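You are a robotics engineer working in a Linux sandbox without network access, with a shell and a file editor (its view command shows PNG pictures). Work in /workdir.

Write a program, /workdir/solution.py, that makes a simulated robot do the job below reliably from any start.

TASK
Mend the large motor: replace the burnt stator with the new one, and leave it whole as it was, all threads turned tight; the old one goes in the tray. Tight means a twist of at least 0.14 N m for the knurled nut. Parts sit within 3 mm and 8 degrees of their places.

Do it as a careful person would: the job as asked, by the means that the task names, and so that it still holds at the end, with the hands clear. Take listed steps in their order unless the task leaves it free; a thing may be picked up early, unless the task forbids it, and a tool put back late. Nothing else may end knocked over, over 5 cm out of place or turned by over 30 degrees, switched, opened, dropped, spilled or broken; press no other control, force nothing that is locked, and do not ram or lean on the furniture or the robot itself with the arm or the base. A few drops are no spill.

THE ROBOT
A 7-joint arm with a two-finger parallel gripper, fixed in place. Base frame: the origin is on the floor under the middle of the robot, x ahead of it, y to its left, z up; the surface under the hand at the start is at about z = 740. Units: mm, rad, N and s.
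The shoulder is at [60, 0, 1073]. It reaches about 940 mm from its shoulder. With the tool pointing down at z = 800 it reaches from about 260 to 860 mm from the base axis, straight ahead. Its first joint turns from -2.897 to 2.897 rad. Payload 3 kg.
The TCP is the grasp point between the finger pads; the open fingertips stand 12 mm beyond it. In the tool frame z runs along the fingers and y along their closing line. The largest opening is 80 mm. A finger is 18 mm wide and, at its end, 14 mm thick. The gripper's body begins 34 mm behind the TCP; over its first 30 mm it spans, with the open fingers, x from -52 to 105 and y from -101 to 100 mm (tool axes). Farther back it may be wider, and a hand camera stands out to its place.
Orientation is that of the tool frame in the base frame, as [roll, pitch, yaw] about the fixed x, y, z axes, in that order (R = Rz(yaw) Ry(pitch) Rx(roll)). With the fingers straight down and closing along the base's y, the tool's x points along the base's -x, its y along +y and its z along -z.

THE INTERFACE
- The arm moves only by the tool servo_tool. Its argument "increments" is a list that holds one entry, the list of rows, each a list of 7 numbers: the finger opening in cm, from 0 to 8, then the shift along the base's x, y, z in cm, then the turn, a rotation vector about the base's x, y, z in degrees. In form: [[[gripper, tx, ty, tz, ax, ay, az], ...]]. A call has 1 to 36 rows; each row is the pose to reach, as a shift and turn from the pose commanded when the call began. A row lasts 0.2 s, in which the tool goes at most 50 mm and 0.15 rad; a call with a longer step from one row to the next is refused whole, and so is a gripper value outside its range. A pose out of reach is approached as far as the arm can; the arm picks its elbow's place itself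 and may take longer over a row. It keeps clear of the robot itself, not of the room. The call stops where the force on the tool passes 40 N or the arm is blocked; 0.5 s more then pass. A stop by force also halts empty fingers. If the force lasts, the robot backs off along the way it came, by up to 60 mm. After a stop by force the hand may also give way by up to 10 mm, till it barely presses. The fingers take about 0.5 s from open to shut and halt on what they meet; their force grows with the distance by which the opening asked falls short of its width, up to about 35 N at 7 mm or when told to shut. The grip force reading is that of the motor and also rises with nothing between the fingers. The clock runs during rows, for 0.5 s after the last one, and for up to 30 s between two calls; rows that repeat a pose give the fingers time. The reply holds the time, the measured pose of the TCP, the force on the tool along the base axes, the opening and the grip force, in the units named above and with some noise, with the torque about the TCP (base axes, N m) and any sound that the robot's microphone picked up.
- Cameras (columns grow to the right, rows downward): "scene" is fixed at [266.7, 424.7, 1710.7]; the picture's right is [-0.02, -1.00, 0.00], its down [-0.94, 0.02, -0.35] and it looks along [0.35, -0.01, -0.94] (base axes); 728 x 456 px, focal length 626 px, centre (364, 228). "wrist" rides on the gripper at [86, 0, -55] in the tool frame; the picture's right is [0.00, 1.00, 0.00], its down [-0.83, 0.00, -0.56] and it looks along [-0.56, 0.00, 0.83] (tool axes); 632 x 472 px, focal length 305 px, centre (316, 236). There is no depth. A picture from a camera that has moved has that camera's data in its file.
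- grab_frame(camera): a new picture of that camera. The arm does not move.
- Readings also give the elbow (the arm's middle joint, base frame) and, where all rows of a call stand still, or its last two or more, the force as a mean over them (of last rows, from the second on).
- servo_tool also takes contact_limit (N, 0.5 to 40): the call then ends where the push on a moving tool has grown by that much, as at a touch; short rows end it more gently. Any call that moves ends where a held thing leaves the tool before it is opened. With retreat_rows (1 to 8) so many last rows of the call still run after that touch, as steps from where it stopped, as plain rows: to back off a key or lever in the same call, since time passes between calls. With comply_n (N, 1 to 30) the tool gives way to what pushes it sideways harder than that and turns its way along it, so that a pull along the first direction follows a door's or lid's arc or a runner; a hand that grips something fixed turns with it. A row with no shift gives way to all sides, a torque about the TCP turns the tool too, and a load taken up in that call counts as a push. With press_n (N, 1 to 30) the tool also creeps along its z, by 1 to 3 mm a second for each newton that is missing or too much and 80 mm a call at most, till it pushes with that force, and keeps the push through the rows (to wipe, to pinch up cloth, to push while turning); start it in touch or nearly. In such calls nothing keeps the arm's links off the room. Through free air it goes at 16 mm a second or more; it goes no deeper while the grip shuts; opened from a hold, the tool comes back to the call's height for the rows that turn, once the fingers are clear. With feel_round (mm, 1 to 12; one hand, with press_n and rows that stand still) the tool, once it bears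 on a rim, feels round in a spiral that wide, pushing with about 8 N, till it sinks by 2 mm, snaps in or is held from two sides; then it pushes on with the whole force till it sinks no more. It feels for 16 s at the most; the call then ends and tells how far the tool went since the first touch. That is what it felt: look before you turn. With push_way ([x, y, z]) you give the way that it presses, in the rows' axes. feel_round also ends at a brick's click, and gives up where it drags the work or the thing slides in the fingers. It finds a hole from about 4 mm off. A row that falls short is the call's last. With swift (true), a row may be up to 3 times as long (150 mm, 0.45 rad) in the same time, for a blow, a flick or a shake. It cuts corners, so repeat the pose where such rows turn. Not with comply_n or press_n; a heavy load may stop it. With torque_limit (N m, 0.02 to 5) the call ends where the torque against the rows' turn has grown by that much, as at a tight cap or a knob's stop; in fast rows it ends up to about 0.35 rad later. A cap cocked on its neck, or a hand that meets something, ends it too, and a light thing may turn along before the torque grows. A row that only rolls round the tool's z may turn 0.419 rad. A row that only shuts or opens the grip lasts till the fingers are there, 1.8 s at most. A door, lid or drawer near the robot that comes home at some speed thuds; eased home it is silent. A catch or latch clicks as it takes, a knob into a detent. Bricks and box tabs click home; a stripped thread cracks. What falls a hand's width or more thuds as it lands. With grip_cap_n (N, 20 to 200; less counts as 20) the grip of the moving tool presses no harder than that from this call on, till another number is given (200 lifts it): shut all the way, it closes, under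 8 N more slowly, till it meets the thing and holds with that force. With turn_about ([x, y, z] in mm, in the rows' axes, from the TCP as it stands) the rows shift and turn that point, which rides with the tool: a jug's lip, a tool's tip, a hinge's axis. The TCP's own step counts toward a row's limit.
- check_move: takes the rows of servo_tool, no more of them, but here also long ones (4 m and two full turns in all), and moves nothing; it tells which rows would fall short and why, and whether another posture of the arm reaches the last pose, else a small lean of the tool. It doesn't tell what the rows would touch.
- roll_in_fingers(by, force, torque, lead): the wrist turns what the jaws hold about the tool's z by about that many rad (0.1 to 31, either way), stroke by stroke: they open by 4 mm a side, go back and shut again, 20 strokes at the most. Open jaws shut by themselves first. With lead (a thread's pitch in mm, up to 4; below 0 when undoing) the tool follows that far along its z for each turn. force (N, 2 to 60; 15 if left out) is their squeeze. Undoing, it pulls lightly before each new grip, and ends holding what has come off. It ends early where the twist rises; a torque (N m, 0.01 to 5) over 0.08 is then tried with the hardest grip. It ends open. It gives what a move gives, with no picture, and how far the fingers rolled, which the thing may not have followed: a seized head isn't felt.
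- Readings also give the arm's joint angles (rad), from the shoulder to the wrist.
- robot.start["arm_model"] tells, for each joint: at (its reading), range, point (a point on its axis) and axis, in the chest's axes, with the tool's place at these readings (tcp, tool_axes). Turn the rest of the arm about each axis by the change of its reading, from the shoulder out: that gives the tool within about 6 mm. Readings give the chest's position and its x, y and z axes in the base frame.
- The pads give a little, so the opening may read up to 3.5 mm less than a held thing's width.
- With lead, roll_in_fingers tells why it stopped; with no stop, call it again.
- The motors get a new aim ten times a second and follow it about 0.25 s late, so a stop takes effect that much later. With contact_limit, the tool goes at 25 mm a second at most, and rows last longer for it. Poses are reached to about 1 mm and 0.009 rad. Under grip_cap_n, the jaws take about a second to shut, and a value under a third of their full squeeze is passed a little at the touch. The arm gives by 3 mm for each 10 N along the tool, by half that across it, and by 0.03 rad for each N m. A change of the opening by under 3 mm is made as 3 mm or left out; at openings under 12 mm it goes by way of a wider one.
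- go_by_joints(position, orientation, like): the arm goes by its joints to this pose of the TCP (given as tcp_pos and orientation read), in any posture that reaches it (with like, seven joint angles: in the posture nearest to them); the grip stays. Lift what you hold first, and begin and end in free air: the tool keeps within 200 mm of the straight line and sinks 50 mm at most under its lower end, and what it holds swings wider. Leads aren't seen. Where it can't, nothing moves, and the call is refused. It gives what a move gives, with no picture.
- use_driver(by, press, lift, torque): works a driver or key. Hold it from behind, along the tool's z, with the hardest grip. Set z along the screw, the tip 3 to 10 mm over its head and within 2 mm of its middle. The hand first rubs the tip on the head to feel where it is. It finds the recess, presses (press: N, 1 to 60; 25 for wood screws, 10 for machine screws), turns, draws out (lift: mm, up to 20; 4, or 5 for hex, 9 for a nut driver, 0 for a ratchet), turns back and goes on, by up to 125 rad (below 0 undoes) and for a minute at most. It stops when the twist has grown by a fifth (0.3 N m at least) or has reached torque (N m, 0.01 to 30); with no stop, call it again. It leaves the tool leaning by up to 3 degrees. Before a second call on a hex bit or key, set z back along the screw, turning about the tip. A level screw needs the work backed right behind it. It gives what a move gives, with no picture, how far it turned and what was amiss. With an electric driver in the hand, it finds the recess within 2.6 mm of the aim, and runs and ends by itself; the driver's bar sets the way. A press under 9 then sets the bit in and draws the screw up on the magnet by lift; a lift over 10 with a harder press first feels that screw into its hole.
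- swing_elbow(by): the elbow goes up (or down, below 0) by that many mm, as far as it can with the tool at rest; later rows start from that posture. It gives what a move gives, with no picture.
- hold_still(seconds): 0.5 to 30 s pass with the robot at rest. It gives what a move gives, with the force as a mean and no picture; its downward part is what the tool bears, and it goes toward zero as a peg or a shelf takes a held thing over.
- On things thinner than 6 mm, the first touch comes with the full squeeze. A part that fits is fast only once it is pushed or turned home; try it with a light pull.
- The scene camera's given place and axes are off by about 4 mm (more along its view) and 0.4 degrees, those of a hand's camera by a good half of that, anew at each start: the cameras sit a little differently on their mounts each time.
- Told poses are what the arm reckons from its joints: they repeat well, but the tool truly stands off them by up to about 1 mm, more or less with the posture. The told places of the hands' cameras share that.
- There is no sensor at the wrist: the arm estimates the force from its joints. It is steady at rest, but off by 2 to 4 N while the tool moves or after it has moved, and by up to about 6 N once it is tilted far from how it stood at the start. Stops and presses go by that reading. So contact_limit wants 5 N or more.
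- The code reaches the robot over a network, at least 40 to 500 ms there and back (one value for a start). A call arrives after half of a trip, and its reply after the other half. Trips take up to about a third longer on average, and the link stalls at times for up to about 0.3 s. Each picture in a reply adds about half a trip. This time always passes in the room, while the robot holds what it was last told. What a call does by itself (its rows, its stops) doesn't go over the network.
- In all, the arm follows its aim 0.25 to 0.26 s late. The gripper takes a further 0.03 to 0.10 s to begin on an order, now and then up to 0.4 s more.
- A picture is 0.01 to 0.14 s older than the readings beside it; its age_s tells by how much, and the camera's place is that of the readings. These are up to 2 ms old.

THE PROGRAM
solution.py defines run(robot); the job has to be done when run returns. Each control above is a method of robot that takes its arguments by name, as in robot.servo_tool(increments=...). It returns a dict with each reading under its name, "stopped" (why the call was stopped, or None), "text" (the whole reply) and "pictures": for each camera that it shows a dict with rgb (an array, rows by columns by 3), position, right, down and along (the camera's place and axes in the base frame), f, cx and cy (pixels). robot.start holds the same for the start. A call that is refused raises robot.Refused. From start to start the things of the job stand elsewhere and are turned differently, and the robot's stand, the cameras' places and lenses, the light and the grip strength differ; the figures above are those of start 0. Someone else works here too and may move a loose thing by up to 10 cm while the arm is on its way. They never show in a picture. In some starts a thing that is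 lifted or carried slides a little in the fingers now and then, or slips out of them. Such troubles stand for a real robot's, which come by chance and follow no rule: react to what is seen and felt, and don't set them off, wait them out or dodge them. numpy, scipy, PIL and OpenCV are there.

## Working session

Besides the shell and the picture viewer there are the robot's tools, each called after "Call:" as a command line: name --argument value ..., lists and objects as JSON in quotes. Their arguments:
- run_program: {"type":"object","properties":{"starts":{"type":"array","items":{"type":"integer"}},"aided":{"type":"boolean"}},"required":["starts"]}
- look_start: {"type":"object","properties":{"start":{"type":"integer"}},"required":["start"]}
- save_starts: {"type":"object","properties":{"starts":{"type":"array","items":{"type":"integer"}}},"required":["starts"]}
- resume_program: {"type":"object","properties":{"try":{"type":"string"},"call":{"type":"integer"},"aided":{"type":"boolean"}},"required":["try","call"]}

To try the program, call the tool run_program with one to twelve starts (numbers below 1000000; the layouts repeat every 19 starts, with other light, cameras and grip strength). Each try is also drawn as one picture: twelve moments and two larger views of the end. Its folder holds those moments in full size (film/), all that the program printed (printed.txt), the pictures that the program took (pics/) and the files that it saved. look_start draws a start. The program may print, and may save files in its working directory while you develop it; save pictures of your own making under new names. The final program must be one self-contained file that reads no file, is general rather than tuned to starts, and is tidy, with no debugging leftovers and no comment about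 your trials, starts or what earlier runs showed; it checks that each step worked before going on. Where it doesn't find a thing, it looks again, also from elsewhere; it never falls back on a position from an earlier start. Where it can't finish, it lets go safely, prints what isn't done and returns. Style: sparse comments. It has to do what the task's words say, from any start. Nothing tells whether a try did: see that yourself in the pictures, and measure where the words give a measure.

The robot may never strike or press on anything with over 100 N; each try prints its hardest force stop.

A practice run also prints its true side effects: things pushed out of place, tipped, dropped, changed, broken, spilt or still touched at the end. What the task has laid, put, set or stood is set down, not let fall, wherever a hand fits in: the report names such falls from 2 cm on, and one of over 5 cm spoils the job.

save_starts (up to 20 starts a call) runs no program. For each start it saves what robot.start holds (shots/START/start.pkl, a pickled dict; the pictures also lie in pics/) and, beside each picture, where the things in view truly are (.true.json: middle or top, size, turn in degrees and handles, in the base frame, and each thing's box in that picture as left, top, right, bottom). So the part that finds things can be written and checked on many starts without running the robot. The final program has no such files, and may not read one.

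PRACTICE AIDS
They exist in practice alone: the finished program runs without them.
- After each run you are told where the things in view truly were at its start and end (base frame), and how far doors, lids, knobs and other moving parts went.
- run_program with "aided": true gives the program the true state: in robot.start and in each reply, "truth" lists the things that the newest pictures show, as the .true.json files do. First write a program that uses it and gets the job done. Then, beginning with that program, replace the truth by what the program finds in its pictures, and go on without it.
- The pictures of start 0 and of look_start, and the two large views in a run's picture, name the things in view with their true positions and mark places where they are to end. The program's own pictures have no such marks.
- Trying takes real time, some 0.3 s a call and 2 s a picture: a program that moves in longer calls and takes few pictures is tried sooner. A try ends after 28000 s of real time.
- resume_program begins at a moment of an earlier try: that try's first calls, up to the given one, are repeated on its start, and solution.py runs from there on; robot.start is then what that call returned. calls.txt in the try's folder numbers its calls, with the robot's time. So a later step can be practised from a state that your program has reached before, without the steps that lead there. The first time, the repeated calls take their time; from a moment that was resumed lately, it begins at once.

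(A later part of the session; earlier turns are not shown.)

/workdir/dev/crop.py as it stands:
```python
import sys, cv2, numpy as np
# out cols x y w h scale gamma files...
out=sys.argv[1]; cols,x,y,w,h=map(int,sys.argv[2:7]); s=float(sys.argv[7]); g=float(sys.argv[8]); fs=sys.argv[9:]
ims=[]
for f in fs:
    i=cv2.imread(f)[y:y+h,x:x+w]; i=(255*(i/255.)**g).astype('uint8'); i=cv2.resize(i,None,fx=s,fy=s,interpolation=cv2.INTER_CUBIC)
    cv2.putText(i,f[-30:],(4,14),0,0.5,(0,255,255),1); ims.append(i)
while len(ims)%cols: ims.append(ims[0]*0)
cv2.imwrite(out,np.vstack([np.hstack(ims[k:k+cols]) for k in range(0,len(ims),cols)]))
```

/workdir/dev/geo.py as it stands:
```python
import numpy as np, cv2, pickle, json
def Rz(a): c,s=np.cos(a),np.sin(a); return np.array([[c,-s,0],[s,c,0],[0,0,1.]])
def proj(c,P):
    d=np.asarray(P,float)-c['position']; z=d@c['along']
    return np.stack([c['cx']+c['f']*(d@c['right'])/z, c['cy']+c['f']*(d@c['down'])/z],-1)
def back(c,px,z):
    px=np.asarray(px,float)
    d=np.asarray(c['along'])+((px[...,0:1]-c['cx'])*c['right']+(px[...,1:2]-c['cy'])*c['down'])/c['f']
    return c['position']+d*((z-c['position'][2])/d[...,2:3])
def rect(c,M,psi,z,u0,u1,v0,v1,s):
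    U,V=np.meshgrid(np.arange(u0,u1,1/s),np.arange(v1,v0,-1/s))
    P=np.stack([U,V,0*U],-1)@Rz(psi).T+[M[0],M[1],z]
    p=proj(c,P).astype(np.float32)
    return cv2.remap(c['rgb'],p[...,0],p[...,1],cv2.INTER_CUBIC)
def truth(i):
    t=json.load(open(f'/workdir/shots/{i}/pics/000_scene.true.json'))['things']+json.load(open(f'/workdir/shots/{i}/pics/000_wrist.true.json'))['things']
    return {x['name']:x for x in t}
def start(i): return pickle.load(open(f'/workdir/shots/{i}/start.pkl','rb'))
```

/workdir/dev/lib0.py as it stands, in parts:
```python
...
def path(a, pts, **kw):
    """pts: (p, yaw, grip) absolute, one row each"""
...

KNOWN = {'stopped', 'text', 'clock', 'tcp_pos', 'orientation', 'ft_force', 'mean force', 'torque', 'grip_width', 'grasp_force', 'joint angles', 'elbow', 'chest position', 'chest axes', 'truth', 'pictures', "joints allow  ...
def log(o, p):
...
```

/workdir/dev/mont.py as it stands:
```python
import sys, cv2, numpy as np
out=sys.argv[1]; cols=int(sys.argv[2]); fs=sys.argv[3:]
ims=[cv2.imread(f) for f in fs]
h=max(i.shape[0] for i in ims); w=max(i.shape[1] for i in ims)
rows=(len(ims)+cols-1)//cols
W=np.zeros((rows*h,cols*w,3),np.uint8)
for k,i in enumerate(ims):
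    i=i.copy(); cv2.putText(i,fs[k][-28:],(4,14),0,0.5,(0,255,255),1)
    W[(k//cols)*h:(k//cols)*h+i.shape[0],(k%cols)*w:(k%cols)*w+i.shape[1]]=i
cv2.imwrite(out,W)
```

Call:
run_program --starts '[1,4,5,6,9,13,16]' --aided true

```text
start 1: the program ran to its end; ended at 30 s after 21 calls; force stops 0; side effects: none; picture: runs/012_start1/film.png
truly, at the start (base frame, mm): new stator middle [134.0, 744.0, 752.0], turned 147.0 degrees; motor bell middle [163.0, 672.0, 783.0], turned 0.0 degrees; knurled nut middle [163.0, 672.0, 817.0], turned 0.0 degrees; burnt stator middle [163.0, 665.0, 771.0], turned 0.0 degrees; scrap top [263.0, 606.0, 744.0], turned -2.0 degrees; tray middle [263.0, 606.0, 752.0], turned -2.0 degrees
truly, at the end (base frame, mm): new stator middle [134.0, 744.0, 752.0], turned 147.0 degrees; spacer sleeve middle [163.0, 672.0, 790.0], turned 0.0 degrees; motor bell middle [163.0, 672.0, 783.0], turned 0.0 degrees; ball bearing middle [163.0, 672.0, 804.0], turned 0.0 degrees; knurled nut middle [163.0, 672.0, 817.0], turned 0.0 degrees; burnt stator middle [163.0, 665.0, 771.0], turned 0.0 degrees; scrap top [263.0, 606.0, 744.0], turned -2.0 degrees; tray middle [263.0, 606.0, 752.0], turned -2.0 degrees; yellow plug middle [-72.0, 616.0, 745.0], turned 0.0 degrees; yellow plug middle [-112.0, 616.0, 745.0], turned 0.0 degrees; charging lead middle [-72.0, 719.0, 743.0]; yellow plug middle [-152.0, 616.0, 745.0], turned 0.0 degrees; charging lead middle [-112.0, 719.0, 743.0]; charging lead middle [-152.0, 719.0, 743.0]; yellow plug middle [-72.0, 822.0, 745.0], turned 0.0 degrees; yellow plug middle [-112.0, 822.0, 745.0], turned 0.0 degrees
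2.2 [142.9, 541.9, 1000.0] F [0.9, 0.9, 0.8] Tz 0.03 w 80.1  
5.6 [143.0, 542.1, 999.7] F [1.4, -1.6, 2.2] Tz 0.0 w 80.1  
@ over elbow [ -83. -565. 1381.] [1.271, 0.086, 0.15, 2.157, -0.012, 0.902, -0.141] None
7.3 [163.1, 671.8, 909.9] F [1.3, 0.2, -1.5] Tz 0.12 w 80.1  
@ c0 elbow [ -58. -435. 1293.] [1.358, 0.578, 0.07, 1.67, -0.045, 0.899, -0.122] None
10.0 [163.2, 671.9, 845.1] F [0.8, -0.6, -0.1] Tz 0.08 w 80.1  
@ c1 elbow [ -82. -410. 1266.] [1.532, 0.684, -0.129, 1.682, 0.12, 0.78, 0.871] None
14.3 [162.6, 671.9, 845.0] F [1.2, -0.4, -1.0] Tz -0.02 w 80.1  
@ c2 elbow [ -22. -419. 1263.] [1.173, 0.703, 0.281, 1.679, -0.26, 0.794, -1.098] None
17.0 [162.6, 672.3, 865.5] F [0.9, -0.1, 0.2] Tz -0.15 w 80.1  
@ c3 elbow [ -50. -422. 1276.] [1.326, 0.646, 0.106, 1.686, -0.087, 0.81, -0.103] None
18.3 [134.3, 718.6, 865.1] F [1.7, -0.8, 0.0] Tz 0.06 w 80.1  
@ s0 elbow [ -63. -395. 1241.] [1.401, 0.777, 0.084, 1.45, -0.073, 0.918, -0.068] None
20.0 [114.5, 699.4, 850.4] F [1.4, 1.7, 0.3] Tz 0.18 w 80.1  
@ s1 elbow [ -82. -400. 1253.] [1.492, 0.733, 0.0, 1.569, -0.007, 0.84, 0.429] None
22.5 [154.4, 698.8, 850.3] F [0.0, -0.4, 0.3] Tz -0.01 w 80.1  
@ s2 elbow [ -38. -404. 1248.] [1.276, 0.756, 0.195, 1.548, -0.182, 0.855, -0.532] None
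26.6 [222.6, 605.8, 880.5] F [-0.5, 1.1, -0.7] Tz -0.05 w 80.1  
@ t0 elbow [ -73. -453. 1314.] [1.517, 0.49, -0.222, 1.92, 0.154, 0.744, 1.204] None
30.1 [163.0, 542.1, 900.2] F [0.3, -0.3, 0.4] Tz 0.02 w 80.1

start 4: the program ran to its end; ended at 32 s after 21 calls; force stops 0; side effects: none; picture: runs/012_start4/film.png
truly, at the start (base frame, mm): new stator middle [201.0, 750.0, 752.0], turned 16.0 degrees; motor bell middle [213.0, 572.0, 783.0], turned 0.0 degrees; ball bearing middle [213.0, 572.0, 804.0], turned 0.0 degrees; knurled nut middle [213.0, 572.0, 817.0], turned 0.0 degrees; burnt stator middle [213.0, 565.0, 771.0], turned 0.0 degrees; scrap top [322.0, 469.0, 744.0], turned 15.0 degrees; tray middle [322.0, 469.0, 752.0], turned 15.0 degrees
truly, at the end (base frame, mm): new stator middle [201.0, 750.0, 752.0], turned 16.0 degrees; spacer sleeve middle [213.0, 572.0, 790.0], turned 0.0 degrees; motor bell middle [213.0, 572.0, 783.0], turned 0.0 degrees; ball bearing middle [213.0, 572.0, 804.0], turned 0.0 degrees; knurled nut middle [213.0, 572.0, 817.0], turned 0.0 degrees; burnt stator middle [213.0, 565.0, 771.0], turned 0.0 degrees; scrap top [322.0, 469.0, 744.0], turned 15.0 degrees; tray middle [322.0, 469.0, 752.0], turned 15.0 degrees; yellow plug middle [-22.0, 516.0, 745.0], turned 0.0 degrees; yellow plug middle [-62.0, 516.0, 745.0], turned 0.0 degrees; charging lead middle [-22.0, 619.0, 743.0]; yellow plug middle [-102.0, 516.0, 745.0], turned 0.0 degrees; charging lead middle [-62.0, 619.0, 743.0]; charging lead middle [-102.0, 619.0, 743.0]; yellow plug middle [-22.0, 722.0, 745.0], turned 0.0 degrees; yellow plug middle [-62.0, 722.0, 745.0], turned 0.0 degrees
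1.2 [193.3, 441.8, 1000.2] F [-0.4, 0.8, 2.2] Tz -0.1 w 80.0  
4.7 [193.6, 442.1, 1000.3] F [0.2, 1.8, 0.5] Tz -0.06 w 80.0  
@ over elbow [-141. -544. 1398.] [1.346, -0.162, -0.068, 2.452, -0.016, 0.85, -0.279] None
6.6 [213.2, 571.7, 909.9] F [0.5, 1.1, -0.2] Tz -0.16 w 80.0  
@ c0 elbow [-115. -393. 1343.] [1.408, 0.342, -0.103, 2.058, 0.049, 0.745, -0.291] None
9.5 [212.8, 572.3, 844.8] F [1.4, -0.2, 1.1] Tz -0.09 w 80.0  
@ c1 elbow [-132. -355. 1316.] [1.573, 0.483, -0.264, 2.056, 0.211, 0.63, 0.698] None
14.0 [213.6, 572.0, 845.1] F [1.2, 0.9, 0.4] Tz -0.29 w 80.0  
@ c2 elbow [ -76. -369. 1317.] [1.147, 0.471, 0.161, 2.059, -0.129, 0.62, -1.276] None
16.9 [213.1, 572.0, 865.1] F [1.3, -0.1, 0.7] Tz -0.02 w 80.0  
@ c3 elbow [-104. -373. 1327.] [1.342, 0.424, -0.033, 2.063, 0.024, 0.654, -0.276] None
18.9 [201.7, 725.0, 865.4] F [2.6, -0.3, 0.1] Tz -0.08 w 80.0  
@ s0 elbow [-101. -288. 1225.] [1.398, 0.831, -0.028, 1.349, 0.026, 0.963, -0.206] None
20.8 [181.6, 705.1, 850.3] F [0.4, -0.2, 0.5] Tz -0.02 w 80.0  
@ s1 elbow [-120. -294. 1241.] [1.485, 0.777, -0.105, 1.496, 0.098, 0.871, 0.278] None
23.5 [221.7, 704.8, 849.9] F [0.1, -0.2, -0.5] Tz -0.03 w 80.0  
@ s2 elbow [ -81. -297. 1233.] [1.295, 0.803, 0.065, 1.447, -0.063, 0.894, -0.691] None
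27.8 [282.8, 468.5, 880.0] F [1.4, 0.7, 1.2] Tz -0.15 w 80.0  
@ t0 elbow [-112. -425. 1362.] [1.489, 0.239, -0.353, 2.335, 0.148, 0.583, 1.025] None
31.6 [213.5, 441.9, 900.0] F [1.0, 0.3, 0.1] Tz -0.14 w 80.0

start 5: the program ran to its end; ended at 28 s after 21 calls; force stops 0; side effects: none; picture: runs/012_start5/film.png
truly, at the start (base frame, mm): new stator middle [853.0, -21.0, 752.0], turned -179.0 degrees; motor bell middle [672.0, -63.0, 783.0], turned -90.0 degrees; ball bearing middle [672.0, -63.0, 804.0], turned -90.0 degrees; knurled nut middle [672.0, -63.0, 817.0], turned -90.0 degrees; burnt stator middle [665.0, -63.0, 771.0], turned -90.0 degrees; scrap top [676.0, -197.0, 744.0], turned -99.0 degrees; yellow plug middle [616.0, 252.0, 745.0], turned -90.0 degrees; yellow plug middle [616.0, 212.0, 745.0], turned -90.0 degrees; yellow plug middle [616.0, 172.0, 745.0], turned -90.0 degrees
truly, at the end (base frame, mm): new stator middle [853.0, -21.0, 752.0], turned -179.0 degrees; spacer sleeve middle [672.0, -63.0, 790.0], turned -90.0 degrees; motor bell middle [672.0, -63.0, 783.0], turned -90.0 degrees; ball bearing middle [672.0, -63.0, 804.0], turned -90.0 degrees; knurled nut middle [672.0, -63.0, 817.0], turned -90.0 degrees; burnt stator middle [665.0, -63.0, 771.0], turned -90.0 degrees; scrap top [676.0, -197.0, 744.0], turned -99.0 degrees; tray middle [676.0, -197.0, 752.0], turned -99.0 degrees; yellow plug middle [616.0, 172.0, 745.0], turned -90.0 degrees; yellow plug middle [616.0, 212.0, 745.0], turned -90.0 degrees; charging lead middle [719.0, 172.0, 743.0]; charging lead middle [719.0, 212.0, 743.0]; charging lead middle [719.0, 252.0, 743.0]; yellow plug middle [822.0, 172.0, 745.0], turned -90.0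 degrees; yellow plug middle [822.0, 212.0, 745.0], turned -90.0 degrees; yellow plug middle [822.0, 252.0, 745.0], turned -90.0 degrees
2.5 [541.8, -43.0, 999.6] F [1.0, 1.1, -0.7] Tz -0.1 w 80.0  
3.5 [541.7, -42.8, 999.5] F [0.9, 1.0, -0.6] Tz -0.09 w 80.0  
@ over elbow [ -45. -562. 1395.] [0.318, -0.106, -0.403, 2.382, -0.056, 0.857, -0.049] None
5.1 [671.6, -62.9, 909.7] F [1.5, 0.2, -1.3] Tz 0.05 w 80.0  
@ c0 elbow [ -86. -410. 1328.] [0.272, 0.429, -0.396, 1.96, 0.227, 0.796, -0.253] None
7.8 [672.0, -62.6, 844.9] F [0.7, 0.9, 0.9] Tz -0.19 w 80.0  
@ c1 elbow [-116. -379. 1295.] [0.393, 0.592, -0.515, 1.953, 0.442, 0.709, 0.712] None
12.0 [671.9, -62.9, 845.2] F [0.5, -0.2, 1.2] Tz -0.08 w 80.0  
@ c2 elbow [ -54. -384. 1307.] [0.002, 0.52, -0.106, 1.97, 0.096, 0.654, -1.272] None
14.7 [671.8, -63.0, 864.8] F [1.5, -0.5, -1.4] Tz -0.1 w 80.0  
@ c3 elbow [ -85. -390. 1312.] [0.22, 0.506, -0.335, 1.965, 0.25, 0.709, -0.269] None
16.6 [828.3, -21.1, 864.8] F [-0.9, 0.6, -0.2] Tz -0.06 w 80.0  
@ s0 elbow [ -84. -306. 1185.] [0.138, 0.976, -0.265, 1.122, 0.251, 1.077, -0.138] None
18.2 [808.1, -0.3, 849.7] F [-0.3, -0.9, 0.2] Tz -0.02 w 80.0  
@ s1 elbow [-107. -315. 1201.] [0.239, 0.925, -0.342, 1.279, 0.326, 0.991, 0.347] None
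20.7 [808.0, -40.4, 849.6] F [-0.1, -0.7, 1.2] Tz -0.01 w 80.0  
@ s2 elbow [ -72. -313. 1205.] [0.082, 0.904, -0.192, 1.278, 0.176, 0.976, -0.639] None
24.7 [676.0, -156.8, 879.8] F [0.1, -0.1, -1.4] Tz 0.04 w 80.0  
@ t0 elbow [ -94. -373. 1293.] [0.333, 0.613, -0.637, 1.861, 0.482, 0.831, 1.018] None
28.2 [542.4, -62.2, 899.7] F [0.4, 0.0, -0.8] Tz 0.07 w 80.0

start 6: the program ran to its end; ended at 32 s after 21 calls; force stops 0; side effects: none; picture: runs/012_start6/film.png
truly, at the start (base frame, mm): new stator middle [475.0, 534.0, 752.0], turned 132.0 degrees; motor bell middle [590.0, 431.0, 783.0], turned -45.0 degrees; ball bearing middle [590.0, 431.0, 804.0], turned -45.0 degrees; knurled nut middle [590.0, 431.0, 817.0], turned -45.0 degrees; burnt stator middle [585.0, 425.0, 771.0], turned -45.0 degrees; scrap top [689.0, 331.0, 744.0], turned -50.0 degrees
truly, at the end (base frame, mm): new stator middle [475.0, 534.0, 752.0], turned 132.0 degrees; spacer sleeve middle [590.0, 431.0, 790.0], turned -45.0 degrees; motor bell middle [590.0, 431.0, 783.0], turned -45.0 degrees; ball bearing middle [590.0, 431.0, 804.0], turned -45.0 degrees; knurled nut middle [590.0, 431.0, 817.0], turned -45.0 degrees; burnt stator middle [585.0, 425.0, 771.0], turned -45.0 degrees; scrap top [689.0, 331.0, 744.0], turned -50.0 degrees; tray middle [689.0, 331.0, 752.0], turned -50.0 degrees; yellow plug middle [385.0, 557.0, 745.0], turned -45.0 degrees; yellow plug middle [356.0, 585.0, 745.0], turned -45.0 degrees; charging lead middle [457.0, 630.0, 743.0]; yellow plug middle [328.0, 614.0, 745.0], turned -45.0 degrees; charging lead middle [429.0, 658.0, 743.0]; charging lead middle [401.0, 687.0, 743.0]; yellow plug middle [530.0, 703.0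, 745.0], turned -45.0 degrees; yellow plug middle [502.0, 731.0, 745.0], turned -45.0 degrees
2.8 [483.6, 353.7, 999.7] F [0.2, -0.1, 0.3] Tz -0.07 w 79.9  
5.0 [483.8, 353.6, 1000.0] F [-1.6, -0.2, -0.2] Tz -0.06 w 79.9  
@ over elbow [ -43. -569. 1379.] [0.159, 0.11, 0.546, 2.143, -0.07, 0.908, -0.04] None
6.9 [590.1, 431.3, 909.4] F [-0.2, 2.1, -1.8] Tz 0.01 w 79.9  
@ c0 elbow [  12. -443. 1283.] [0.312, 0.637, 0.44, 1.644, -0.318, 0.935, 0.084] None
9.7 [590.1, 431.1, 845.3] F [-1.6, 0.7, 0.1] Tz 0.13 w 79.9  
@ c1 elbow [ -13. -420. 1262.] [0.504, 0.702, 0.204, 1.662, -0.183, 0.798, 1.105] None
14.2 [589.8, 431.1, 844.7] F [-1.7, 3.2, -0.1] Tz -0.13 w 79.9  
@ c2 elbow [  48. -427. 1244.] [0.18, 0.801, 0.597, 1.642, -0.555, 0.871, -0.885] None
17.1 [590.1, 430.8, 865.4] F [0.4, 2.0, 0.8] Tz 0.04 w 79.9  
@ c3 elbow [  19. -430. 1264.] [0.311, 0.709, 0.435, 1.656, -0.37, 0.857, 0.115] None
18.9 [457.0, 516.1, 864.5] F [-1.2, 2.3, -0.4] Tz -0.01 w 79.9  
@ s0 elbow [ -35. -433. 1285.] [0.492, 0.628, 0.466, 1.806, -0.38, 0.794, 0.367] None
20.8 [428.8, 516.5, 850.0] F [0.0, 1.8, -0.8] Tz -0.05 w 79.9  
@ s1 elbow [ -55. -438. 1292.] [0.6, 0.592, 0.372, 1.881, -0.311, 0.723, 0.867] None
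23.4 [457.1, 488.1, 849.7] F [-0.7, 1.4, -0.5] Tz 0.02 w 79.9  
@ s2 elbow [ -10. -440. 1287.] [0.361, 0.632, 0.56, 1.895, -0.48, 0.747, -0.093] None
27.7 [660.7, 359.0, 879.2] F [-0.8, 1.2, 0.6] Tz -0.07 w 79.9  
@ t0 elbow [  10. -429. 1266.] [0.44, 0.684, 0.119, 1.578, -0.096, 0.885, 1.381] None
31.4 [498.5, 339.3, 900.0] F [1.3, 1.9, -0.4] Tz -0.15 w 79.9

start 9: the program ran to its end; ended at 35 s after 21 calls; force stops 0; side effects: none; picture: runs/012_start9/film.png
truly, at the start (base frame, mm): new stator middle [764.0, -114.0, 752.0], turned 155.0 degrees; motor bell middle [672.0, -163.0, 783.0], turned -90.0 degrees; ball bearing middle [672.0, -163.0, 804.0], turned -90.0 degrees; knurled nut middle [672.0, -163.0, 817.0], turned -90.0 degrees; burnt stator middle [665.0, -163.0, 771.0], turned -90.0 degrees; scrap top [652.0, -314.0, 744.0], turned -88.0 degrees; tray middle [652.0, -314.0, 752.0], turned -88.0 degrees; yellow plug middle [616.0, 72.0, 745.0], turned -90.0 degrees
truly, at the end (base frame, mm): new stator middle [764.0, -114.0, 752.0], turned 155.0 degrees; spacer sleeve middle [672.0, -163.0, 790.0], turned -90.0 degrees; motor bell middle [672.0, -163.0, 783.0], turned -90.0 degrees; ball bearing middle [672.0, -163.0, 804.0], turned -90.0 degrees; knurled nut middle [672.0, -163.0, 817.0], turned -90.0 degrees; burnt stator middle [665.0, -163.0, 771.0], turned -90.0 degrees; scrap top [652.0, -314.0, 744.0], turned -88.0 degrees; tray middle [652.0, -314.0, 752.0], turned -88.0 degrees; yellow plug middle [616.0, 72.0, 745.0], turned -90.0 degrees; yellow plug middle [616.0, 112.0, 745.0], turned -90.0 degrees; charging lead middle [719.0, 72.0, 743.0]; charging lead middle [719.0, 112.0, 743.0]; charging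 lead middle [719.0, 152.0, 743.0]; yellow plug middle [822.0, 72.0, 745.0], turned -90.0 degrees; yellow plug middle [822.0, 112.0, 745.0], turned -90.0 degrees; yellow plug middle [822.0, 152.0, 745.0], turned -90.0 degrees
1.5 [541.8, -143.0, 999.6] F [0.2, 0.8, 0.0] Tz -0.1 w 79.9  
2.8 [541.8, -143.1, 999.6] F [0.2, 0.8, -0.1] Tz -0.11 w 79.9  
@ over elbow [-135. -549. 1392.] [0.265, -0.052, -0.552, 2.318, -0.035, 0.867, -0.262] None
5.2 [671.8, -162.4, 909.1] F [-0.9, -0.5, -0.3] Tz 0.02 w 79.9  
@ c0 elbow [-161. -394. 1316.] [0.161, 0.492, -0.456, 1.881, 0.286, 0.834, -0.443] None
8.7 [672.4, -163.0, 844.6] F [-0.8, 0.2, 0.9] Tz 0.1 w 79.9  
@ c1 elbow [-191. -360. 1279.] [0.295, 0.668, -0.597, 1.868, 0.532, 0.768, 0.508] None
13.9 [671.4, -163.0, 844.8] F [0.0, -0.5, -0.9] Tz 0.02 w 79.9  
@ c2 elbow [-129. -375. 1295.] [-0.079, 0.571, -0.19, 1.89, 0.161, 0.696, -1.461] None
17.3 [671.8, -162.7, 865.4] F [-0.9, 0.3, -1.2] Tz -0.1 w 79.9  
@ c3 elbow [-159. -377. 1299.] [0.122, 0.565, -0.408, 1.888, 0.319, 0.75, -0.463] None
19.6 [739.1, -114.2, 864.9] F [-0.9, -0.1, -0.6] Tz 0.02 w 79.9  
@ s0 elbow [-172. -346. 1263.] [0.145, 0.709, -0.368, 1.63, 0.316, 0.86, -0.349] None
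22.1 [719.2, -93.6, 850.1] F [0.9, 0.0, -0.2] Tz 0.03 w 79.9  
@ s1 elbow [-194. -352. 1269.] [0.257, 0.693, -0.449, 1.735, 0.389, 0.803, 0.127] None
25.4 [718.7, -133.9, 850.4] F [-0.3, 1.1, -0.8] Tz 0.11 w 79.9  
@ s2 elbow [-152. -352. 1271.] [0.047, 0.672, -0.279, 1.714, 0.243, 0.791, -0.845] None
30.3 [651.6, -274.0, 880.1] F [-1.4, 0.3, -0.7] Tz 0.0 w 79.9  
@ t0 elbow [-156. -358. 1278.] [0.182, 0.682, -0.696, 1.785, 0.555, 0.88, 0.801] None
34.8 [541.8, -163.3, 900.3] F [1.3, -1.7, -2.5] Tz -0.01 w 79.9

start 13: the program ran to its end; ended at 36 s after 21 calls; force stops 0; side effects: none; picture: runs/012_start13/film.png
truly, at the start (base frame, mm): new stator middle [260.0, 414.0, 752.0], turned 119.0 degrees; motor bell middle [213.0, 572.0, 783.0], turned 0.0 degrees; knurled nut middle [213.0, 572.0, 817.0], turned 0.0 degrees; burnt stator middle [213.0, 565.0, 771.0], turned 0.0 degrees; scrap top [342.0, 533.0, 744.0], turned 18.0 degrees; yellow plug middle [-22.0, 516.0, 745.0], turned 0.0 degrees; yellow plug middle [-62.0, 516.0, 745.0], turned 0.0 degrees; yellow plug middle [-102.0, 516.0, 745.0], turned 0.0 degrees; charging lead middle [-22.0, 619.0, 743.0]; charging lead middle [-62.0, 619.0, 743.0]; charging lead middle [-102.0, 619.0, 743.0]; yellow plug middle [-22.0, 722.0, 745.0], turned 0.0 degrees; yellow plug middle [-62.0, 722.0, 745.0], turned 0.0 degrees; yellow plug middle [-102.0, 722.0, 745.0], turned 0.0 degrees
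truly, at the end (base frame, mm): new stator middle [260.0, 414.0, 752.0], turned 119.0 degrees; spacer sleeve middle [213.0, 572.0, 790.0], turned 0.0 degrees; motor bell middle [213.0, 572.0, 783.0], turned 0.0 degrees; ball bearing middle [213.0, 572.0, 804.0], turned 0.0 degrees; knurled nut middle [213.0, 572.0, 817.0], turned 0.0 degrees; burnt stator middle [213.0, 565.0, 771.0], turned 0.0 degrees; scrap top [342.0, 533.0, 744.0], turned 18.0 degrees; tray middle [342.0, 533.0, 752.0], turned 18.0 degrees; yellow plug middle [-22.0, 516.0, 745.0], turned 0.0 degrees; yellow plug middle [-62.0, 516.0, 745.0], turned 0.0 degrees; charging lead middle [-22.0, 619.0, 743.0]; yellow plug middle [-102.0, 516.0, 745.0], turned 0.0 degrees; charging lead middle [-62.0, 619.0, 743.0]; charging lead middle [-102.0, 619.0, 743.0]; yellow plug middle [-22.0, 722.0, 745.0], turned 0.0 degrees; yellow plug middle [-62.0, 722.0, 745.0], turned 0.0 degrees
2.1 [193.7, 441.8, 999.9] F [2.3, 0.0, -0.5] Tz -0.09 w 80.0  
5.6 [193.6, 441.9, 1000.3] F [1.4, 2.0, -0.5] Tz -0.13 w 80.0  
@ over elbow [-163. -537. 1398.] [0.915, -0.171, 0.361, 2.45, 0.082, 0.857, -0.353] None
7.9 [213.0, 571.6, 910.0] F [1.4, 1.5, -2.6] Tz -0.12 w 80.0  
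@ c0 elbow [ -75. -403. 1341.] [0.995, 0.358, 0.325, 2.053, -0.162, 0.757, -0.148] None
11.1 [212.9, 572.3, 845.3] F [1.2, -0.6, -2.1] Tz -0.02 w 80.0  
@ c1 elbow [ -81. -368. 1318.] [1.185, 0.469, 0.126, 2.059, -0.098, 0.62, 0.906] None
15.9 [213.1, 572.3, 845.5] F [-0.1, 0.9, -0.7] Tz -0.15 w 80.0  
@ c2 elbow [ -26. -385. 1308.] [0.792, 0.534, 0.52, 2.049, -0.428, 0.66, -1.079] None
19.1 [212.5, 572.0, 864.8] F [1.3, -0.1, -0.7] Tz -0.15 w 80.0  
@ c3 elbow [ -58. -385. 1323.] [0.965, 0.452, 0.349, 2.059, -0.248, 0.668, -0.091] None
21.5 [260.1, 388.9, 865.2] F [2.0, 0.6, 0.0] Tz -0.05 w 80.0  
@ s0 elbow [ -94. -482. 1381.] [0.707, 0.086, 0.377, 2.611, -0.075, 0.45, -0.421] None
23.7 [240.0, 368.6, 850.4] F [1.0, -0.1, -2.4] Tz 0.02 w 80.0  
@ s1 elbow [-100. -484. 1383.] [0.749, 0.068, 0.354, 2.697, -0.075, 0.379, 0.103] None
26.7 [279.6, 368.9, 850.0] F [1.7, 1.7, -1.6] Tz -0.07 w 80.0  
@ s2 elbow [ -79. -481. 1378.] [0.604, 0.117, 0.408, 2.634, -0.113, 0.401, -0.96] None
31.3 [301.9, 533.4, 880.1] F [-0.1, -1.1, -1.3] Tz -0.02 w 80.0  
@ t0 elbow [ -63. -399. 1335.] [1.051, 0.384, 0.096, 2.084, -0.059, 0.682, 1.183] None
35.3 [212.8, 442.1, 900.0] F [0.2, 1.5, -1.6] Tz -0.06 w 80.0

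start 16: the program ran to its end; ended at 29 s after 21 calls; force stops 0; side effects: none; picture: runs/012_start16/film.png
truly, at the start (base frame, mm): new stator middle [548.0, 484.0, 752.0], turned 31.0 degrees; motor bell middle [484.0, 395.0, 783.0], turned -45.0 degrees; knurled nut middle [484.0, 395.0, 817.0], turned -45.0 degrees; burnt stator middle [479.0, 390.0, 771.0], turned -45.0 degrees; scrap top [587.0, 330.0, 744.0], turned -15.0 degrees
truly, at the end (base frame, mm): new stator middle [548.0, 484.0, 752.0], turned 31.0 degrees; spacer sleeve middle [484.0, 395.0, 790.0], turned -45.0 degrees; motor bell middle [484.0, 395.0, 783.0], turned -45.0 degrees; ball bearing middle [484.0, 395.0, 804.0], turned -45.0 degrees; knurled nut middle [484.0, 395.0, 817.0], turned -45.0 degrees; burnt stator middle [479.0, 390.0, 771.0], turned -45.0 degrees; scrap top [587.0, 330.0, 744.0], turned -15.0 degrees; tray middle [587.0, 330.0, 752.0], turned -15.0 degrees; yellow plug middle [279.0, 522.0, 745.0], turned -45.0 degrees; yellow plug middle [250.0, 550.0, 745.0], turned -45.0 degrees; charging lead middle [351.0, 595.0, 743.0]; yellow plug middle [222.0, 578.0, 745.0], turned -45.0 degrees; charging lead middle [323.0, 623.0, 743.0]; charging lead middle [295.0, 651.0, 743.0]; yellow plug middle [424.0, 668.0, 745.0], turned -45.0 degrees; yellow plug middle [396.0, 696.0, 745.0], turned -45.0 degrees
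2.2 [377.4, 317.3, 999.9] F [-1.0, -0.5, -0.8] Tz 0.07 w 80.0  
4.3 [377.9, 316.5, 1000.4] F [-1.3, 0.7, -0.5] Tz -0.06 w 80.0  
@ over elbow [-126. -557. 1381.] [-0.272, -0.389, 1.038, 2.475, 0.426, 0.916, -0.326] None
6.3 [483.9, 394.9, 909.8] F [-0.7, -1.8, 0.8] Tz 0.12 w 80.0  
@ c0 elbow [  99. -408. 1325.] [-0.152, 0.511, 0.941, 2.077, -0.564, 0.831, 0.342] None
9.0 [483.5, 395.1, 845.2] F [-2.0, -0.8, 0.3] Tz 0.1 w 80.0  
@ c1 elbow [  74. -375. 1311.] [0.136, 0.534, 0.613, 2.089, -0.494, 0.663, 1.395] None
13.1 [482.2, 397.9, 847.1] F [-2.8, -1.2, -1.8] Tz 0.04 w 80.0 stopped in row 13: the arm was blocked (forearm on something {'the forearm leant on something, up to 41 N': '', 'hardest press of base, trunk or arm so far': '41 N'}
@ c2 elbow [ 110. -379. 1296.] [-0.049, 0.627, 0.817, 2.072, -0.703, 0.737, 0.037] stopped in row 13: the arm was blocked (forearm on something outside); the commanded pose is now the measured one
14.8 [483.6, 395.0, 865.1] F [-3.0, -0.1, -0.4] Tz 0.05 w 80.0  {'hardest press of base, trunk or arm so far': '41 N'}
@ c3 elbow [  94. -388. 1312.] [-0.021, 0.552, 0.782, 2.087, -0.588, 0.728, 0.358] None
16.4 [530.6, 466.3, 864.4] F [-0.7, -0.4, -1.3] Tz 0.02 w 80.0  {'hardest press of base, trunk or arm so far': '41 N'}
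@ s0 elbow [  87. -335. 1261.] [0.169, 0.75, 0.707, 1.733, -0.606, 0.89, 0.354] None
18.1 [501.7, 466.3, 850.0] F [-2.8, -0.6, 0.9] Tz 0.0 w 80.0  {'hardest press of base, trunk or arm so far': '41 N'}
@ s1 elbow [  70. -338. 1273.] [0.234, 0.693, 0.634, 1.831, -0.552, 0.799, 0.869] None
20.7 [529.4, 438.1, 850.1] F [-1.2, -0.2, -0.1] Tz -0.02 w 80.0  {'hardest press of base, trunk or arm so far': '41 N'}
@ s2 elbow [ 113. -347. 1259.] [0.044, 0.771, 0.791, 1.817, -0.712, 0.862, -0.11] None
24.8 [558.8, 358.4, 880.2] F [-3.6, -0.7, -1.3] Tz 0.09 w 80.0  {'hardest press of base, trunk or arm so far': '41 N'}
@ t0 elbow [  74. -381. 1314.] [0.166, 0.504, 0.48, 1.962, -0.328, 0.757, 1.621] None
28.3 [391.8, 302.4, 900.3] F [-1.0, 1.3, 0.7] Tz 0.02 w 80.0  {'hardest press of base, trunk or arm so far': '41 N'}
```

```bash
cd /workdir; ls runs; grep -h MOVED runs/01[2-9]*/printed.txt; for d in runs/*start13 runs/*start16 runs/*start9; do grep "^@" $d/printed.txt; done
```

```text
002_start0
003_start0
004_start0
005_start0
006_start0
007_start0
008_start0
009_start0
010_start0
011_start0
012_start1
012_start13
012_start16
012_start4
012_start5
012_start6
012_start9
@ over elbow [-163. -537. 1398.] [0.915, -0.171, 0.361, 2.45, 0.082, 0.857, -0.353] None
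@ c0 elbow [ -75. -403. 1341.] [0.995, 0.358, 0.325, 2.053, -0.162, 0.757, -0.148] None
@ c1 elbow [ -81. -368. 1318.] [1.185, 0.469, 0.126, 2.059, -0.098, 0.62, 0.906] None
@ c2 elbow [ -26. -385. 1308.] [0.792, 0.534, 0.52, 2.049, -0.428, 0.66, -1.079] None
@ c3 elbow [ -58. -385. 1323.] [0.965, 0.452, 0.349, 2.059, -0.248, 0.668, -0.091] None
@ s0 elbow [ -94. -482. 1381.] [0.707, 0.086, 0.377, 2.611, -0.075, 0.45, -0.421] None
@ s1 elbow [-100. -484. 1383.] [0.749, 0.068, 0.354, 2.697, -0.075, 0.379, 0.103] None
@ s2 elbow [ -79. -481. 1378.] [0.604, 0.117, 0.408, 2.634, -0.113, 0.401, -0.96] None
@ t0 elbow [ -63. -399. 1335.] [1.051, 0.384, 0.096, 2.084, -0.059, 0.682, 1.183] None
@ over elbow [-126. -557. 1381.] [-0.272, -0.389, 1.038, 2.475, 0.426, 0.916, -0.326] None
@ c0 elbow [  99. -408. 1325.] [-0.152, 0.511, 0.941, 2.077, -0.564, 0.831, 0.342] None
@ c1 elbow [  74. -375. 1311.] [0.136, 0.534, 0.613, 2.089, -0.494, 0.663, 1.395] None
@ c2 elbow [ 110. -379. 1296.] [-0.049, 0.627, 0.817, 2.072, -0.703, 0.737, 0.037] stopped in row 13: the arm was blocked (forearm on something outside); the commanded pose is now the measured one
@ c3 elbow [  94. -388. 1312.] [-0.021, 0.552, 0.782, 2.087, -0.588, 0.728, 0.358] None
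@ s0 elbow [  87. -335. 1261.] [0.169, 0.75, 0.707, 1.733, -0.606, 0.89, 0.354] None
@ s1 elbow [  70. -338. 1273.] [0.234, 0.693, 0.634, 1.831, -0.552, 0.799, 0.869] None
@ s2 elbow [ 113. -347. 1259.] [0.044, 0.771, 0.791, 1.817, -0.712, 0.862, -0.11] None
@ t0 elbow [  74. -381. 1314.] [0.166, 0.504, 0.48, 1.962, -0.328, 0.757, 1.621] None
@ over elbow [-135. -549. 1392.] [0.265, -0.052, -0.552, 2.318, -0.035, 0.867, -0.262] None
@ c0 elbow [-161. -394. 1316.] [0.161, 0.492, -0.456, 1.881, 0.286, 0.834, -0.443] None
@ c1 elbow [-191. -360. 1279.] [0.295, 0.668, -0.597, 1.868, 0.532, 0.768, 0.508] None
@ c2 elbow [-129. -375. 1295.] [-0.079, 0.571, -0.19, 1.89, 0.161, 0.696, -1.461] None
@ c3 elbow [-159. -377. 1299.] [0.122, 0.565, -0.408, 1.888, 0.319, 0.75, -0.463] None
@ s0 elbow [-172. -346. 1263.] [0.145, 0.709, -0.368, 1.63, 0.316, 0.86, -0.349] None
@ s1 elbow [-194. -352. 1269.] [0.257, 0.693, -0.449, 1.735, 0.389, 0.803, 0.127] None
@ s2 elbow [-152. -352. 1271.] [0.047, 0.672, -0.279, 1.714, 0.243, 0.791, -0.845] None
@ t0 elbow [-156. -358. 1278.] [0.182, 0.682, -0.696, 1.785, 0.555, 0.88, 0.801] None
```

```bash
cd /workdir
cd runs; python3 - <<'EOF'
import cv2, numpy as np
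rows=[]
for s in (1,4,5,6,9,13,16):
    r=[cv2.resize(cv2.imread(f'012_start{s}/over.png'),None,fx=.42,fy=.42,interpolation=cv2.INTER_AREA)]
    h=r[0].shape[0]
    r.append(cv2.imread(f'012_start{s}/c0.png')[60:60+h,210:420])
    r.append(cv2.imread(f'012_start{s}/c1.png')[150:150+h,210:420])
    for n in ('s0','s1','s2'): r.append(cv2.imread(f'012_start{s}/{n}.png')[110:110+h,216:416])
    rows.append(np.hstack(r))
cv2.imwrite('/tmp/a.png',np.vstack(rows))
EOF
```

```text
(no output)
```

View /tmp/a.png

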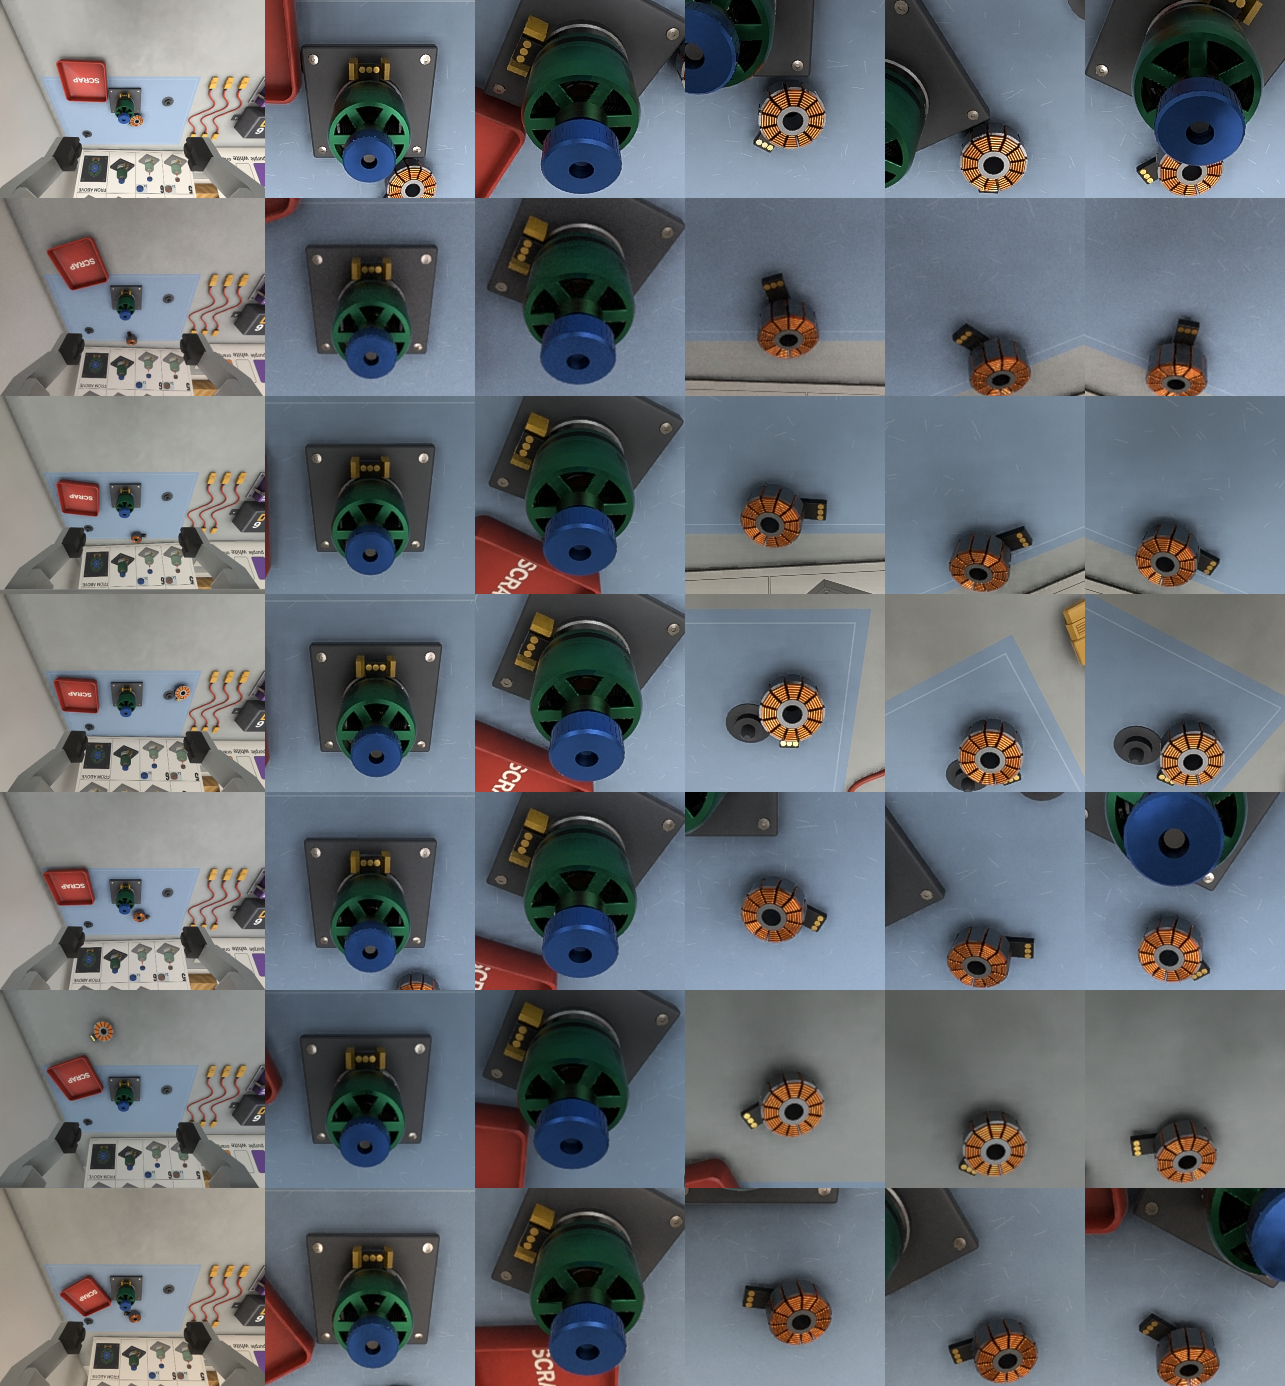

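```bash
cd /workdir; cat > dev/vis.py <<'EOF'
import cv2
import numpy as np
from scipy.optimize import least_squares
from scipy.spatial.transform import Rotation

UP = np.array([0., 0., 1.])


def turn(vector):
    return Rotation.from_rotvec(vector).as_matrix()


def about_z(angle):
    return turn(UP * angle)


def unit(v):
    return v / np.linalg.norm(v, axis=-1, keepdims=True)


class View:
    """A picture with its camera; `mount` corrects the told place (turn and shift in camera axes)."""

    def __init__(self, picture, mount=np.zeros(6)):
        self.rgb = np.asarray(picture['rgb'], np.float32)
        self.soft = cv2.GaussianBlur(np.sqrt(self.rgb * 255), (0, 0), 0.6)
        self.told = np.array(picture['position'], float)
        self.told_axes = np.array([picture[k] for k in ('right', 'down', 'along')], float)
        self.f, self.mid = picture['f'], np.array([picture['cx'], picture['cy']]) - 0.5
        self.correct(mount)

    def correct(self, mount):
        self.axes = turn(mount[:3]) @ self.told_axes
        self.eye = self.told + mount[3:] @ self.told_axes

    def project(self, points):
        d = (points - self.eye) @ self.axes.T
        return self.mid + self.f * d[..., :2] / np.maximum(d[..., 2:], 1.)

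    def onto(self, pixels, z):
        xy = (np.asarray(pixels, float) - self.mid) / self.f
        ray = xy @ self.axes[:2] + self.axes[2]
        return self.eye + ray * (z - self.eye[2]) / ray[..., 2:]

    def sample(self, pixels, image=None):
        flat = np.asarray(pixels, np.float32).reshape(-1, pixels.shape[-2], 2)
        out = cv2.remap(self.soft if image is None else image, flat, None, cv2.INTER_LINEAR,
                        borderMode=cv2.BORDER_REPLICATE)
        return out.reshape(*pixels.shape[:-1], -1)


ANY, LIGHT, RED, YELLOW = np.zeros(3), np.ones(3) / 3 ** .5, np.array([.82, -.41, -.41]), np.array([.5, .3, -.8])


def ring(x, y, z, radius, sign, count=36):
    """Edge points of a level circle: place, tangent, outward normal and colour change outwards."""
    a = np.arange(count) * 2 * np.pi / count
    out = np.stack([np.cos(a), np.sin(a), 0 * a], 1)
    return np.hstack([[x, y, z] + radius * out, np.cross(UP, out), out, np.tile(sign, (count, 1))])


def line(a, b, out, sign, count=10):
    a, b = np.array(a, float), np.array(b, float)
    points = a + np.linspace(0, 1, count)[:, None] * (b - a)
    return np.hstack([points, np.tile(np.r_[unit(b - a), out, sign], (count, 1))])


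def placed(edges, origin, axes):
    return np.hstack([origin + edges[:, :3] @ axes.T, edges[:, 3:6] @ axes.T, edges[:, 6:9] @ axes.T, edges[:, 9:]])


def edge_profiles(view, edges, offsets):
    """Strength of the expected colour change across each edge, at these pixel offsets."""
    at = view.project(edges[:, :3])
    along = unit(view.project(edges[:, :3] + .1 * edges[:, 3:6]) - at + 1e-9)
    across = along[:, ::-1] * [1, -1]
    across *= np.sign(np.sum(across * (view.project(edges[:, :3] + .1 * edges[:, 6:9]) - at), 1))[:, None]
    grid = at[:, None] + offsets[None, :, None] * across[:, None]
    step = sum(view.sample(grid + .75 * across[:, None] + k * along[:, None])
               - view.sample(grid - .75 * across[:, None] + k * along[:, None]) for k in (-.7, .7)) / 2
    sign = edges[:, None, 9:]
    strength = np.where(sign.any(2), np.sum(step * sign, 2), np.linalg.norm(step, axis=2))
    inside = np.all((at > 2) & (at < np.array(view.rgb.shape[1::-1]) - 3), 1)
    return at, across, np.maximum(strength, 0) * inside[:, None]


def match_edges(view, edges, reach):
    offsets = np.arange(-reach, reach + .01, .25)
    at, across, strength = edge_profiles(view, edges, offsets)
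    best = np.argmax(strength * np.exp(-.5 * (offsets / reach) ** 2), 1)
    peak = strength[np.arange(len(best)), best]
    weight = np.clip((peak - 5) / 15, 0, 1) * (best > 0) * (best < len(offsets) - 1)
    return at + offsets[best, None] * across, across, weight


def fit(views, shape, guess, spread, reaches=(4, 2.5, 1.5)):
    """Adjust parameters till the edges of shape(parameters, view) lie on the pictures' edges.
    Returns them and the share of edge points that agree."""
    guess = x = np.array(guess, float)
    for reach in reaches:
        found = [match_edges(v, shape(x, v), reach) for v in views]

        def misses(p):
            return [np.sum((v.project(shape(p, v)[:, :3]) - q) * n, 1) for v, (q, n, _) in zip(views, found)]

        for _ in range(2):
            weight = np.concatenate([f[2] for f in found]) / (1 + (np.concatenate(misses(x)) / (.35 * reach)) ** 2)
            cost = lambda p: np.r_[np.concatenate(misses(p)) * np.sqrt(weight), (p - guess) / spread]
            r = cost(x)
            J = np.stack([(cost(x + d) - r) * 1e3 for d in np.diag(np.asarray(spread, float)) * 1e-3], 1)
            x = x - np.linalg.lstsq(J, r, rcond=None)[0] * spread
    good = (np.abs(np.concatenate(misses(x))) < .8) & (np.concatenate([f[2] for f in found]) > .2)
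    return x, good.mean()
EOF
cat > dev/dv.py <<'EOF'
import sys, pickle; sys.path.insert(0,'/workdir/dev')
from vis import *
def load(p, mount=np.zeros(6)):
    d=pickle.load(open(p,'rb')); v=View(d,mount); v.d=d; return v
def tr(v,name):
    for x in v.d['truth']:
        if x['name']==name: return x
def draw(v,edges,pad=12,s=4,box=None):
    p=v.project(edges[:,:3]); lo=np.maximum(p.min(0)-pad,0).astype(int); hi=(p.max(0)+pad).astype(int)
    if box: c=(lo+hi)//2; lo=np.maximum(c-box//2,0); hi=lo+box
    im=np.zeros((hi[1]-lo[1],hi[0]-lo[0],3),'uint8'); c=(255*(v.rgb/255)**.75).astype('uint8')[lo[1]:hi[1],lo[0]:hi[0],::-1]; im[:c.shape[0],:c.shape[1]]=c
    im=cv2.resize(im,None,fx=s,fy=s,interpolation=cv2.INTER_CUBIC)
    for q in (p-lo+.5)*s-.5: cv2.circle(im,tuple(np.round(q*8).astype(int)),8,(255,0,255),-1,cv2.LINE_AA,3)
    return im
def grid(ims,cols,out='/tmp/a.png'):
    h=max(i.shape[0] for i in ims); w=max(i.shape[1] for i in ims); W=np.zeros((h*((len(ims)+cols-1)//cols),w*cols,3),'uint8')
    for k,i in enumerate(ims): W[(k//cols)*h:(k//cols)*h+i.shape[0],(k%cols)*w:(k%cols)*w+i.shape[1]]=i
    cv2.imwrite(out,W)
EOF
cat > /tmp/t.py <<'EOF'
import sys; sys.path.insert(0,'/workdir/dev')
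from dv import *
np.set_printoptions(precision=2,suppress=True,linewidth=200)
v=load('/workdir/runs/012_start6/c0.pkl'); t=tr(v,'knurled nut'); M=np.array(t['centre']); M[2]=0; R=about_z(np.radians(t['yaw']))
ims=[]
for z in (746,):
  for n in ('c0','c1'):
    v=load(f'/workdir/runs/012_start6/{n}.pkl')
    U,V=np.meshgrid(np.arange(-60,60,1/5),np.arange(60,-60,-1/5)); P=np.stack([U,V,0*U+z],-1)@R.T+M
    im=v.sample(v.project(P)).astype('uint8')[...,::-1].copy()
    for k in range(-60,60,10): im[:, (k+60)*5][::4]=255; im[(k+60)*5][::4]=255
    ims.append(im)
grid(ims,2)
EOF
python3 /tmp/t.py
```

```text
(no output)
```

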